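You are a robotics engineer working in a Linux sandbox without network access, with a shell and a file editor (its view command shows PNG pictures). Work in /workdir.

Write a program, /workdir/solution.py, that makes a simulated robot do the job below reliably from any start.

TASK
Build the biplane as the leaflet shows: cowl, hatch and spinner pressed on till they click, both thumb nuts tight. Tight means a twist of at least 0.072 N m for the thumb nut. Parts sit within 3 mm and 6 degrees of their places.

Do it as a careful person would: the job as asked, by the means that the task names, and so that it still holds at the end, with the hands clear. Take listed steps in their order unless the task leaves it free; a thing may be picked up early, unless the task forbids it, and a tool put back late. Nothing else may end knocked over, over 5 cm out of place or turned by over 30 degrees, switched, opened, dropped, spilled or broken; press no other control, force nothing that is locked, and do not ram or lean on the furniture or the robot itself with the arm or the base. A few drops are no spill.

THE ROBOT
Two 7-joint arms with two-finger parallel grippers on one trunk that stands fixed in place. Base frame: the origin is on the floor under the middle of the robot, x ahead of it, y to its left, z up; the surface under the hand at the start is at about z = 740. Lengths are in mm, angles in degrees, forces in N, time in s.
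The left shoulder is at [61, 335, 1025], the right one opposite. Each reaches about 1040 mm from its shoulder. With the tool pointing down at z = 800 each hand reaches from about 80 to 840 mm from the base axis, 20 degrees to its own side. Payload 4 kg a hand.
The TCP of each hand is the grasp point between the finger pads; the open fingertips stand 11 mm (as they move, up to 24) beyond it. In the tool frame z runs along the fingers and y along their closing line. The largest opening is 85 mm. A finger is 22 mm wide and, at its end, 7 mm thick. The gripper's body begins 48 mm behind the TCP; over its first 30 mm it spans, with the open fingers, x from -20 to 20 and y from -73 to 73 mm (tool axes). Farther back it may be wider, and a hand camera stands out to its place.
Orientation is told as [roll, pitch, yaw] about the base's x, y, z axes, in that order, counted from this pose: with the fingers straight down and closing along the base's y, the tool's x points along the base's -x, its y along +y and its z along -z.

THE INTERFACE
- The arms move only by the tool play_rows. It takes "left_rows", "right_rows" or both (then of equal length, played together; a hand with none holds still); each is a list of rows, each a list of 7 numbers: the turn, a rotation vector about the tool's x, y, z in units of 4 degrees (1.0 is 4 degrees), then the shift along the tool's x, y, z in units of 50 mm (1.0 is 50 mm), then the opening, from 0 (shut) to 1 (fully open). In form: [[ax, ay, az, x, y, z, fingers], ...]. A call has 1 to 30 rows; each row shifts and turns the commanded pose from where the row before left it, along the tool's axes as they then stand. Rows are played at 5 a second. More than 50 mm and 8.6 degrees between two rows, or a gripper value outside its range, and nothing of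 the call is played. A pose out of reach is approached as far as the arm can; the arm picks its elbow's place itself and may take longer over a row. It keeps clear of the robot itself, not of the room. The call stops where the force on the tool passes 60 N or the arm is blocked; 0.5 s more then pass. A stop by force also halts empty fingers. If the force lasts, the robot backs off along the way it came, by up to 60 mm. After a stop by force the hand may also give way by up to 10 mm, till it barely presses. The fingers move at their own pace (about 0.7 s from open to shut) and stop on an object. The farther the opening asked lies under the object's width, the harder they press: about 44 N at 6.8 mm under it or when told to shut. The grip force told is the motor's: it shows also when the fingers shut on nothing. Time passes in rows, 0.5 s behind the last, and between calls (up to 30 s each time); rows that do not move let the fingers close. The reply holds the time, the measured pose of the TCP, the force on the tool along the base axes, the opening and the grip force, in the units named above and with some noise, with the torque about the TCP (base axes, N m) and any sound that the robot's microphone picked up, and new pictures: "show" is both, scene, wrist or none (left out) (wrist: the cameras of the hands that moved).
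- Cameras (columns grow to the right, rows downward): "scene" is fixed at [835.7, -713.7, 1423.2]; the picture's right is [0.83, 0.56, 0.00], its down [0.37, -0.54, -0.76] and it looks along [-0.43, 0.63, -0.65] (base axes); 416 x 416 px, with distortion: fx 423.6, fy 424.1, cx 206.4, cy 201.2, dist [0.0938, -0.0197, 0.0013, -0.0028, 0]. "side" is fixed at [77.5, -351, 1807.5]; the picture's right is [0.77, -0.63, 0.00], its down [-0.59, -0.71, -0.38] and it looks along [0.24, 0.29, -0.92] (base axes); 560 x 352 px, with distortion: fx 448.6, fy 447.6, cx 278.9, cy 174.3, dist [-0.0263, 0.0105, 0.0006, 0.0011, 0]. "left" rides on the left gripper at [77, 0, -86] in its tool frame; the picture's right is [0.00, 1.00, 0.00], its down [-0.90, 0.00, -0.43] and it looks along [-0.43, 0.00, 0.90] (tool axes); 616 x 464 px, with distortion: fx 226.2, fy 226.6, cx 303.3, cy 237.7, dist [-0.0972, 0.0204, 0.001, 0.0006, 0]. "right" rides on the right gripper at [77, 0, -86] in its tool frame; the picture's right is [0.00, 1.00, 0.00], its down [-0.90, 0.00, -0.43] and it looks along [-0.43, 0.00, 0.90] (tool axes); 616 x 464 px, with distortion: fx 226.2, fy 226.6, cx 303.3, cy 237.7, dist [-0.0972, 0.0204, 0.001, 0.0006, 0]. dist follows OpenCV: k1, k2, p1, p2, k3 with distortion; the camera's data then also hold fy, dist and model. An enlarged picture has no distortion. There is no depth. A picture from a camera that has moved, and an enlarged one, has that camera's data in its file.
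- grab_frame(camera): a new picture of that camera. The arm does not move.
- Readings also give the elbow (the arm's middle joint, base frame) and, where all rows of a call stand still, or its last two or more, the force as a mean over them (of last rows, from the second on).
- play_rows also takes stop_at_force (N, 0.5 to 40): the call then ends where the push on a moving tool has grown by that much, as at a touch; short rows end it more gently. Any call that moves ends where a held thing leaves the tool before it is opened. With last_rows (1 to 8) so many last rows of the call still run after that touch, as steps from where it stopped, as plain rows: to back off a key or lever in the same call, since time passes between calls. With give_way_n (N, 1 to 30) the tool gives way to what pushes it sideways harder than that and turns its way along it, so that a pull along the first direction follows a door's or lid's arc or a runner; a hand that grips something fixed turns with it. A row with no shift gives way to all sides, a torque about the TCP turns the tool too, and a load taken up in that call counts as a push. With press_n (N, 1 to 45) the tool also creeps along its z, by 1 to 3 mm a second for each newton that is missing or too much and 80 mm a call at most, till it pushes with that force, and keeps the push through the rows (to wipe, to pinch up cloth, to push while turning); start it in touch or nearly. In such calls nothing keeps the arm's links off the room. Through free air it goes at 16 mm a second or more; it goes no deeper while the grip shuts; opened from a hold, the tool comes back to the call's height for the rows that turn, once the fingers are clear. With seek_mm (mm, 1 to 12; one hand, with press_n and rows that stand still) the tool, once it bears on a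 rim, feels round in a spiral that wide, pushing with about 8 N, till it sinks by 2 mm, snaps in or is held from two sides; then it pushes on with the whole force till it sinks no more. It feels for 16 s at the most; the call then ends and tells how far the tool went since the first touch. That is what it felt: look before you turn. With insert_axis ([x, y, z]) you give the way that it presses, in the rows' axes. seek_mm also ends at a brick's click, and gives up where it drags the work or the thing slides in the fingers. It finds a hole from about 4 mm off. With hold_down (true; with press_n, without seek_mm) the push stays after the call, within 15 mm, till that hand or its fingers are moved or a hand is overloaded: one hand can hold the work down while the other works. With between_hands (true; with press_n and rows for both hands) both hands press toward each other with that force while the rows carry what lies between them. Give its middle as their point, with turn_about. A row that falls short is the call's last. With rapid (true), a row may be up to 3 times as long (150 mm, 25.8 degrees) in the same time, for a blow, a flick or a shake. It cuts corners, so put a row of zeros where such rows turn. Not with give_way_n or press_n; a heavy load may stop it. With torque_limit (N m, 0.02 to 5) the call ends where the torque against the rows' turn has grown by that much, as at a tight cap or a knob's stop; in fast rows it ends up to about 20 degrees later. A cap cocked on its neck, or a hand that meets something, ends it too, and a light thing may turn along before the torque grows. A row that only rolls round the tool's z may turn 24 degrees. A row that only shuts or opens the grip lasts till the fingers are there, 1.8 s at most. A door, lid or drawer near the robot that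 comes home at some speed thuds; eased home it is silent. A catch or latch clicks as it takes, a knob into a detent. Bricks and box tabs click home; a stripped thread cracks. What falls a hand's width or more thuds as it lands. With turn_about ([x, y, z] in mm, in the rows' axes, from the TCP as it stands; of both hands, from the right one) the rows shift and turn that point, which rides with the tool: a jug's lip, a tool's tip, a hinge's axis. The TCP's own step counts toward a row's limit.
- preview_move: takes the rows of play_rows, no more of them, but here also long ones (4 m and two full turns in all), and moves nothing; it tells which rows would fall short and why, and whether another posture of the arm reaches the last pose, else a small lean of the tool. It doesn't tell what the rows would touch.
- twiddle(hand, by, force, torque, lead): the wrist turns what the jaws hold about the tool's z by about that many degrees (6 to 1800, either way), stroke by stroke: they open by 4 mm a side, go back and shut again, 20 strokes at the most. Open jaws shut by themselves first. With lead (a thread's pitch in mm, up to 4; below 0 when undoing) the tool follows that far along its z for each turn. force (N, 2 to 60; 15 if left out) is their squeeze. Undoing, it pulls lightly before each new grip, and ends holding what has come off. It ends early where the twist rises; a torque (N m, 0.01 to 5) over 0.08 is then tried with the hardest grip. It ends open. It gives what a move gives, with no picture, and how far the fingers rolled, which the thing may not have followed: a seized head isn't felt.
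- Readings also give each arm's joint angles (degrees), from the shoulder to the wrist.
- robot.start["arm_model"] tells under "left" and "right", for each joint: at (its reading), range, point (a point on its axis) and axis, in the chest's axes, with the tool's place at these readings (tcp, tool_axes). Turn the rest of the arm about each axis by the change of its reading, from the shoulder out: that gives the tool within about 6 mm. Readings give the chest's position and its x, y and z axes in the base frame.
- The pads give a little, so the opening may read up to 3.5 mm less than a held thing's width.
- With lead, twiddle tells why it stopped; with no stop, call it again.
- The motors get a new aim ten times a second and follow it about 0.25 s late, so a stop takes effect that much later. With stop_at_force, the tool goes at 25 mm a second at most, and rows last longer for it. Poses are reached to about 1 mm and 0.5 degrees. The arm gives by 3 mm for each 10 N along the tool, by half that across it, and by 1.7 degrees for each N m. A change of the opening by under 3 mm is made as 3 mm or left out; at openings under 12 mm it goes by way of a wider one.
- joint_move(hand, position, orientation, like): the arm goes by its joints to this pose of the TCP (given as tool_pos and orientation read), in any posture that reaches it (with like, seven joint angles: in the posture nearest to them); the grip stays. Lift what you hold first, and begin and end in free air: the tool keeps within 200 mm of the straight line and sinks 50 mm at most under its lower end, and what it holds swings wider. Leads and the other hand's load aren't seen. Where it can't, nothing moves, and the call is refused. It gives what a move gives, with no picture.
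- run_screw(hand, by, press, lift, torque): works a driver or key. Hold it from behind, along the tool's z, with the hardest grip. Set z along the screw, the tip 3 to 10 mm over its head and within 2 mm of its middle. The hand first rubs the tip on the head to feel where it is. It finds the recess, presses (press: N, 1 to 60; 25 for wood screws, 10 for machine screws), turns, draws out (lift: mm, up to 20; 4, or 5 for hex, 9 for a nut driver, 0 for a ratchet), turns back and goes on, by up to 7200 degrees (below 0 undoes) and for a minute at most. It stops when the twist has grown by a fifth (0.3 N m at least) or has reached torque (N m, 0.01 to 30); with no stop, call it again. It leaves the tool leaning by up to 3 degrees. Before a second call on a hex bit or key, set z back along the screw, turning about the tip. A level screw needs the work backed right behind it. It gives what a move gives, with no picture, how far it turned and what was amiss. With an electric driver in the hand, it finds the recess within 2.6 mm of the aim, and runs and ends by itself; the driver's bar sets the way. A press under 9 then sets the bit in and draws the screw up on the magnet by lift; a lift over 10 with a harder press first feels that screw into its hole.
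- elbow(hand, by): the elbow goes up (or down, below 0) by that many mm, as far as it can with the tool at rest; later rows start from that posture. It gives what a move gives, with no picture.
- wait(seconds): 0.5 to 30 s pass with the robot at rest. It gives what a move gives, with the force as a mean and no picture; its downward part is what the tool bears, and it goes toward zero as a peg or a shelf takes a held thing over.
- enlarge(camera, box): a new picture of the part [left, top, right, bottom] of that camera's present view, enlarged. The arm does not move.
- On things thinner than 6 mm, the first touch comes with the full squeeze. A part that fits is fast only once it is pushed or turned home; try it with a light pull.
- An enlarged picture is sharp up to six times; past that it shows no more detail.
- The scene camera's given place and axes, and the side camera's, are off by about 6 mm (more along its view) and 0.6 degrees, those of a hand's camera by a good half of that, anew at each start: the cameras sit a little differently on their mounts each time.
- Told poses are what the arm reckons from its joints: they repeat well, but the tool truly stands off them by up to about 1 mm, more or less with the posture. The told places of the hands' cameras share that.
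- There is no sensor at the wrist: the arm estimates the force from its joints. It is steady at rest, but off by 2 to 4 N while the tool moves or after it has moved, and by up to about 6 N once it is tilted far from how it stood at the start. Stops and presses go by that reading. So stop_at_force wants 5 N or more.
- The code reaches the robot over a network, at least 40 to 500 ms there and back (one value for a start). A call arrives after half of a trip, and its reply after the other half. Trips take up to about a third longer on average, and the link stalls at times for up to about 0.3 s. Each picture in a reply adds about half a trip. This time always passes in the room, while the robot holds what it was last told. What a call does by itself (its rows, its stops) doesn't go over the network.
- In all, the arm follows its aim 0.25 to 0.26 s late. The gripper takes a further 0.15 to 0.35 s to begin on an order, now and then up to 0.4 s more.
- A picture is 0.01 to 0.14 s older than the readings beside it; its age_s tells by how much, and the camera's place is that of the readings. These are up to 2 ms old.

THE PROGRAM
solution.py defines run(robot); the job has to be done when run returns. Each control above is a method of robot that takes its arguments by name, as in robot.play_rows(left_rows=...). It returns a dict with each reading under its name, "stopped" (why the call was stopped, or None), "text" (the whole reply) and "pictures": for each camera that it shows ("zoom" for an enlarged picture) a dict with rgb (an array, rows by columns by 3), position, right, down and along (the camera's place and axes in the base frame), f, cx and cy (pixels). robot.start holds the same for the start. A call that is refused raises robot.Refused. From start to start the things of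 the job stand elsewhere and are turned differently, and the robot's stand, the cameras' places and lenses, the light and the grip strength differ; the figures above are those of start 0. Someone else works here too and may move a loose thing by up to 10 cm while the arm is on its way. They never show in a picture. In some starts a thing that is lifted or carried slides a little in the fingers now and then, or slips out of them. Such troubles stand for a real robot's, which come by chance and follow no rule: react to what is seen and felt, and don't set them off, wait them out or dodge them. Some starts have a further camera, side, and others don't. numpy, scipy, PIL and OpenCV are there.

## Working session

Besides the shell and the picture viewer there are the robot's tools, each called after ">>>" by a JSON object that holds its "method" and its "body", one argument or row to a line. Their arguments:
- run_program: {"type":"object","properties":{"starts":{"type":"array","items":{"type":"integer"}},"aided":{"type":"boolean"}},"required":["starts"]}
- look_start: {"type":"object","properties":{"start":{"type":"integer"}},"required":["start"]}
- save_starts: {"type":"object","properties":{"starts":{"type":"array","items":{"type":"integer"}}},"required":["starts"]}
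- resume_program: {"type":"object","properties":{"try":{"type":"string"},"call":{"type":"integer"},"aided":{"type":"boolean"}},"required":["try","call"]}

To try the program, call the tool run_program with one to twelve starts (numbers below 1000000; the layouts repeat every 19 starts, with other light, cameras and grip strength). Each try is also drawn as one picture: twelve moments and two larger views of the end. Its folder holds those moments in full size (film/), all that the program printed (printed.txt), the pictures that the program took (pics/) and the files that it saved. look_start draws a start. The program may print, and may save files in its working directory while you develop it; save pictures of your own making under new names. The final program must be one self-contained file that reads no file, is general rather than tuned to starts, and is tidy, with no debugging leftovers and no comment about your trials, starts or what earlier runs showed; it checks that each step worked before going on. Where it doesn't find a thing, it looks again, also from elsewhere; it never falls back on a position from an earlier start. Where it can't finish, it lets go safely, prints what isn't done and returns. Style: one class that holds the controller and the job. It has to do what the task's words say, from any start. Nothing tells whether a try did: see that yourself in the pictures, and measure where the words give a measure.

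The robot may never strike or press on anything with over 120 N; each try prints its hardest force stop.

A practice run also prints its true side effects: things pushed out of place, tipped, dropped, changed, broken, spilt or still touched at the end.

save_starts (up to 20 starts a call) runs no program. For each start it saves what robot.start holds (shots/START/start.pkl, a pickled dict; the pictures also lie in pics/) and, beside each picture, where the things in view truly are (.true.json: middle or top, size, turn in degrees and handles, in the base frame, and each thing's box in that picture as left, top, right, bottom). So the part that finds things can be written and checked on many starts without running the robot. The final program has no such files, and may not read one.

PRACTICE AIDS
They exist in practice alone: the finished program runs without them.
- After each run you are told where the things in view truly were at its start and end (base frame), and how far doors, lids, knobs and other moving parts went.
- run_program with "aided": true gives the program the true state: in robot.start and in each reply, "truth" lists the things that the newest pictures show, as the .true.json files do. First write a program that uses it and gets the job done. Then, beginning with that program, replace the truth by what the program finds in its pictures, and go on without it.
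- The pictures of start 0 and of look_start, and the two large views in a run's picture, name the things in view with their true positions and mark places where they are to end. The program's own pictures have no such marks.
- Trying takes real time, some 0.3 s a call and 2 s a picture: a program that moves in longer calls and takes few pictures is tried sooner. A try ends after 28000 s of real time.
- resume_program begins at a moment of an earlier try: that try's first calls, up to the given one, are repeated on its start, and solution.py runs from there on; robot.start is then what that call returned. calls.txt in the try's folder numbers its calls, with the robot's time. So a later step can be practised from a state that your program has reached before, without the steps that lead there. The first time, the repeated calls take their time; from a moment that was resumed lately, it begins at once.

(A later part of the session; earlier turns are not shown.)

View /workdir/runs/068_start1030/film.png

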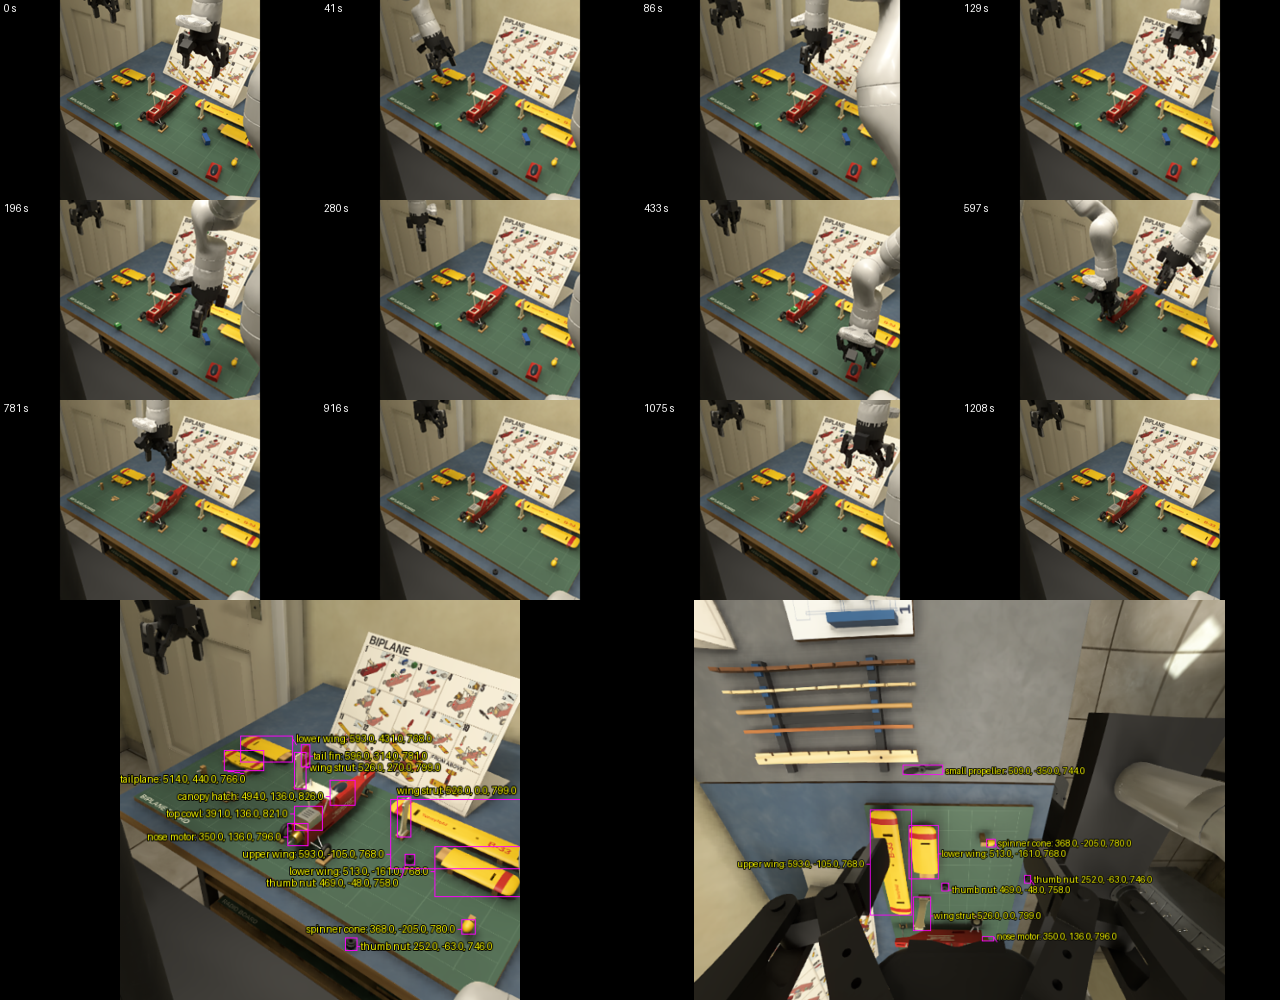

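```bash
cd /workdir && for d in runs/068_*; do cmp -s solution.py $d/solution.py && s=same || s=DIFFERENT; echo "== $d $s"; cat $d/printed.txt; done; grep -n -i "start [0-9]\|trial\|earlier run\|debug\|TODO" solution.py | head; grep -n "^class \|^def " solution.py | head -60
```

```text
== runs/068_start1024 same
The biplane is built.
== runs/068_start1025 same
The biplane is built.
== runs/068_start1026 same
battery: the battery is not where it was
The biplane is built.
== runs/068_start1027 same
The biplane is built.
== runs/068_start1028 same
The biplane is built.
== runs/068_start1029 same
battery: the fingers missed the battery
The biplane is built.
== runs/068_start1030 same
propeller: the propeller slipped out of the fingers
propeller: the propeller slipped out of the fingers
The propeller is not to be found.
Not done: propeller, spinner, tailplane, fin, left wing, right wing, left strut, right strut, upper wing, left nut, right nut
== runs/068_start1031 same
The biplane is built.
== runs/068_start1032 same
The biplane is built.
== runs/068_start1034 same
upper wing: the upper wing does not sit in its place
The biplane is built.
== runs/068_start1036 same
The biplane is built.
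== runs/068_start1037 same
The biplane is built.
29:def frame(x=0.0, y=0.0, z=0.0, yaw=0.0, pitch=0.0, roll=0.0):
36:def from_step(step):
44:def to_step(pose):
48:def apply(pose, points):
52:def shifted(pose, shift):
57:def raised(pose, height):
61:def wrap(angle):
65:def heading(pose):
70:def levelled(pose):
74:def angle_between(a, b):
81:def path(start, goal, step, turn, spin=None):
107:def shape(edges=(), rounds=(), bodies=(), tints=" ".join(TINTS)):
114:def line(points, closed=False):
120:def rect(x0, x1, y0, y1, z):
124:def box(x0, x1, y0, y1, z0, z1):
128:def ring(centre, radius, axis=2, count=24):
135:def circle(centre, radius, axis=2, count=24):
139:def turned(profile, axis, centre=(0, 0, 0), count=24):
144:def prism(outline, axis, low, high):
149:def prism_edges(outline, axis, low, high):
154:def mirrored(points):
159:def both_sides(bodies):
163:def fingertip(width):
168:def hand_boxes(width):
181:def hand_shape(width, count=8):
187:def hand_points(width):
198:def hands_apart(one, other, margin=2.5):
205:def points_of(things):
209:def hidden(points, eye, things):
227:def clearance(points, things, enough=25.0):
241:def fuselage_shape():
262:def stands_shape():
273:def block_shape(length, width, height, tints):
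282:def cover_shape(length, marks, tints, dome=()):
291:def hatch_shape():
297:def cowl_shape():
301:def motor_shape():
310:def propeller_shape():
318:def spinner_shape():
323:def tailplane_shape():
334:def fin_shape():
345:def wing_body(root, tip):
352:def wing_ribs(places):
356:def lower_wing_shape(side):
367:def upper_wing_shape():
374:def strut_shape():
386:def nut_shape():
403:def beyond_mat(points):
417:def grips_on(hold):
442:def block(length, width, height, tints, seat):
450:def cover(body, length, seat):
455:def chord_holds(middle, yaw, apart):
460:def lower_wing(side, stand):
465:def strut(side):
472:def thumb_nut(side):
510:def is_nut(name):
514:def is_flat(name):
518:def has_entered(name, short):
523:def shape_of(what):
527:def middle_of(name):
```

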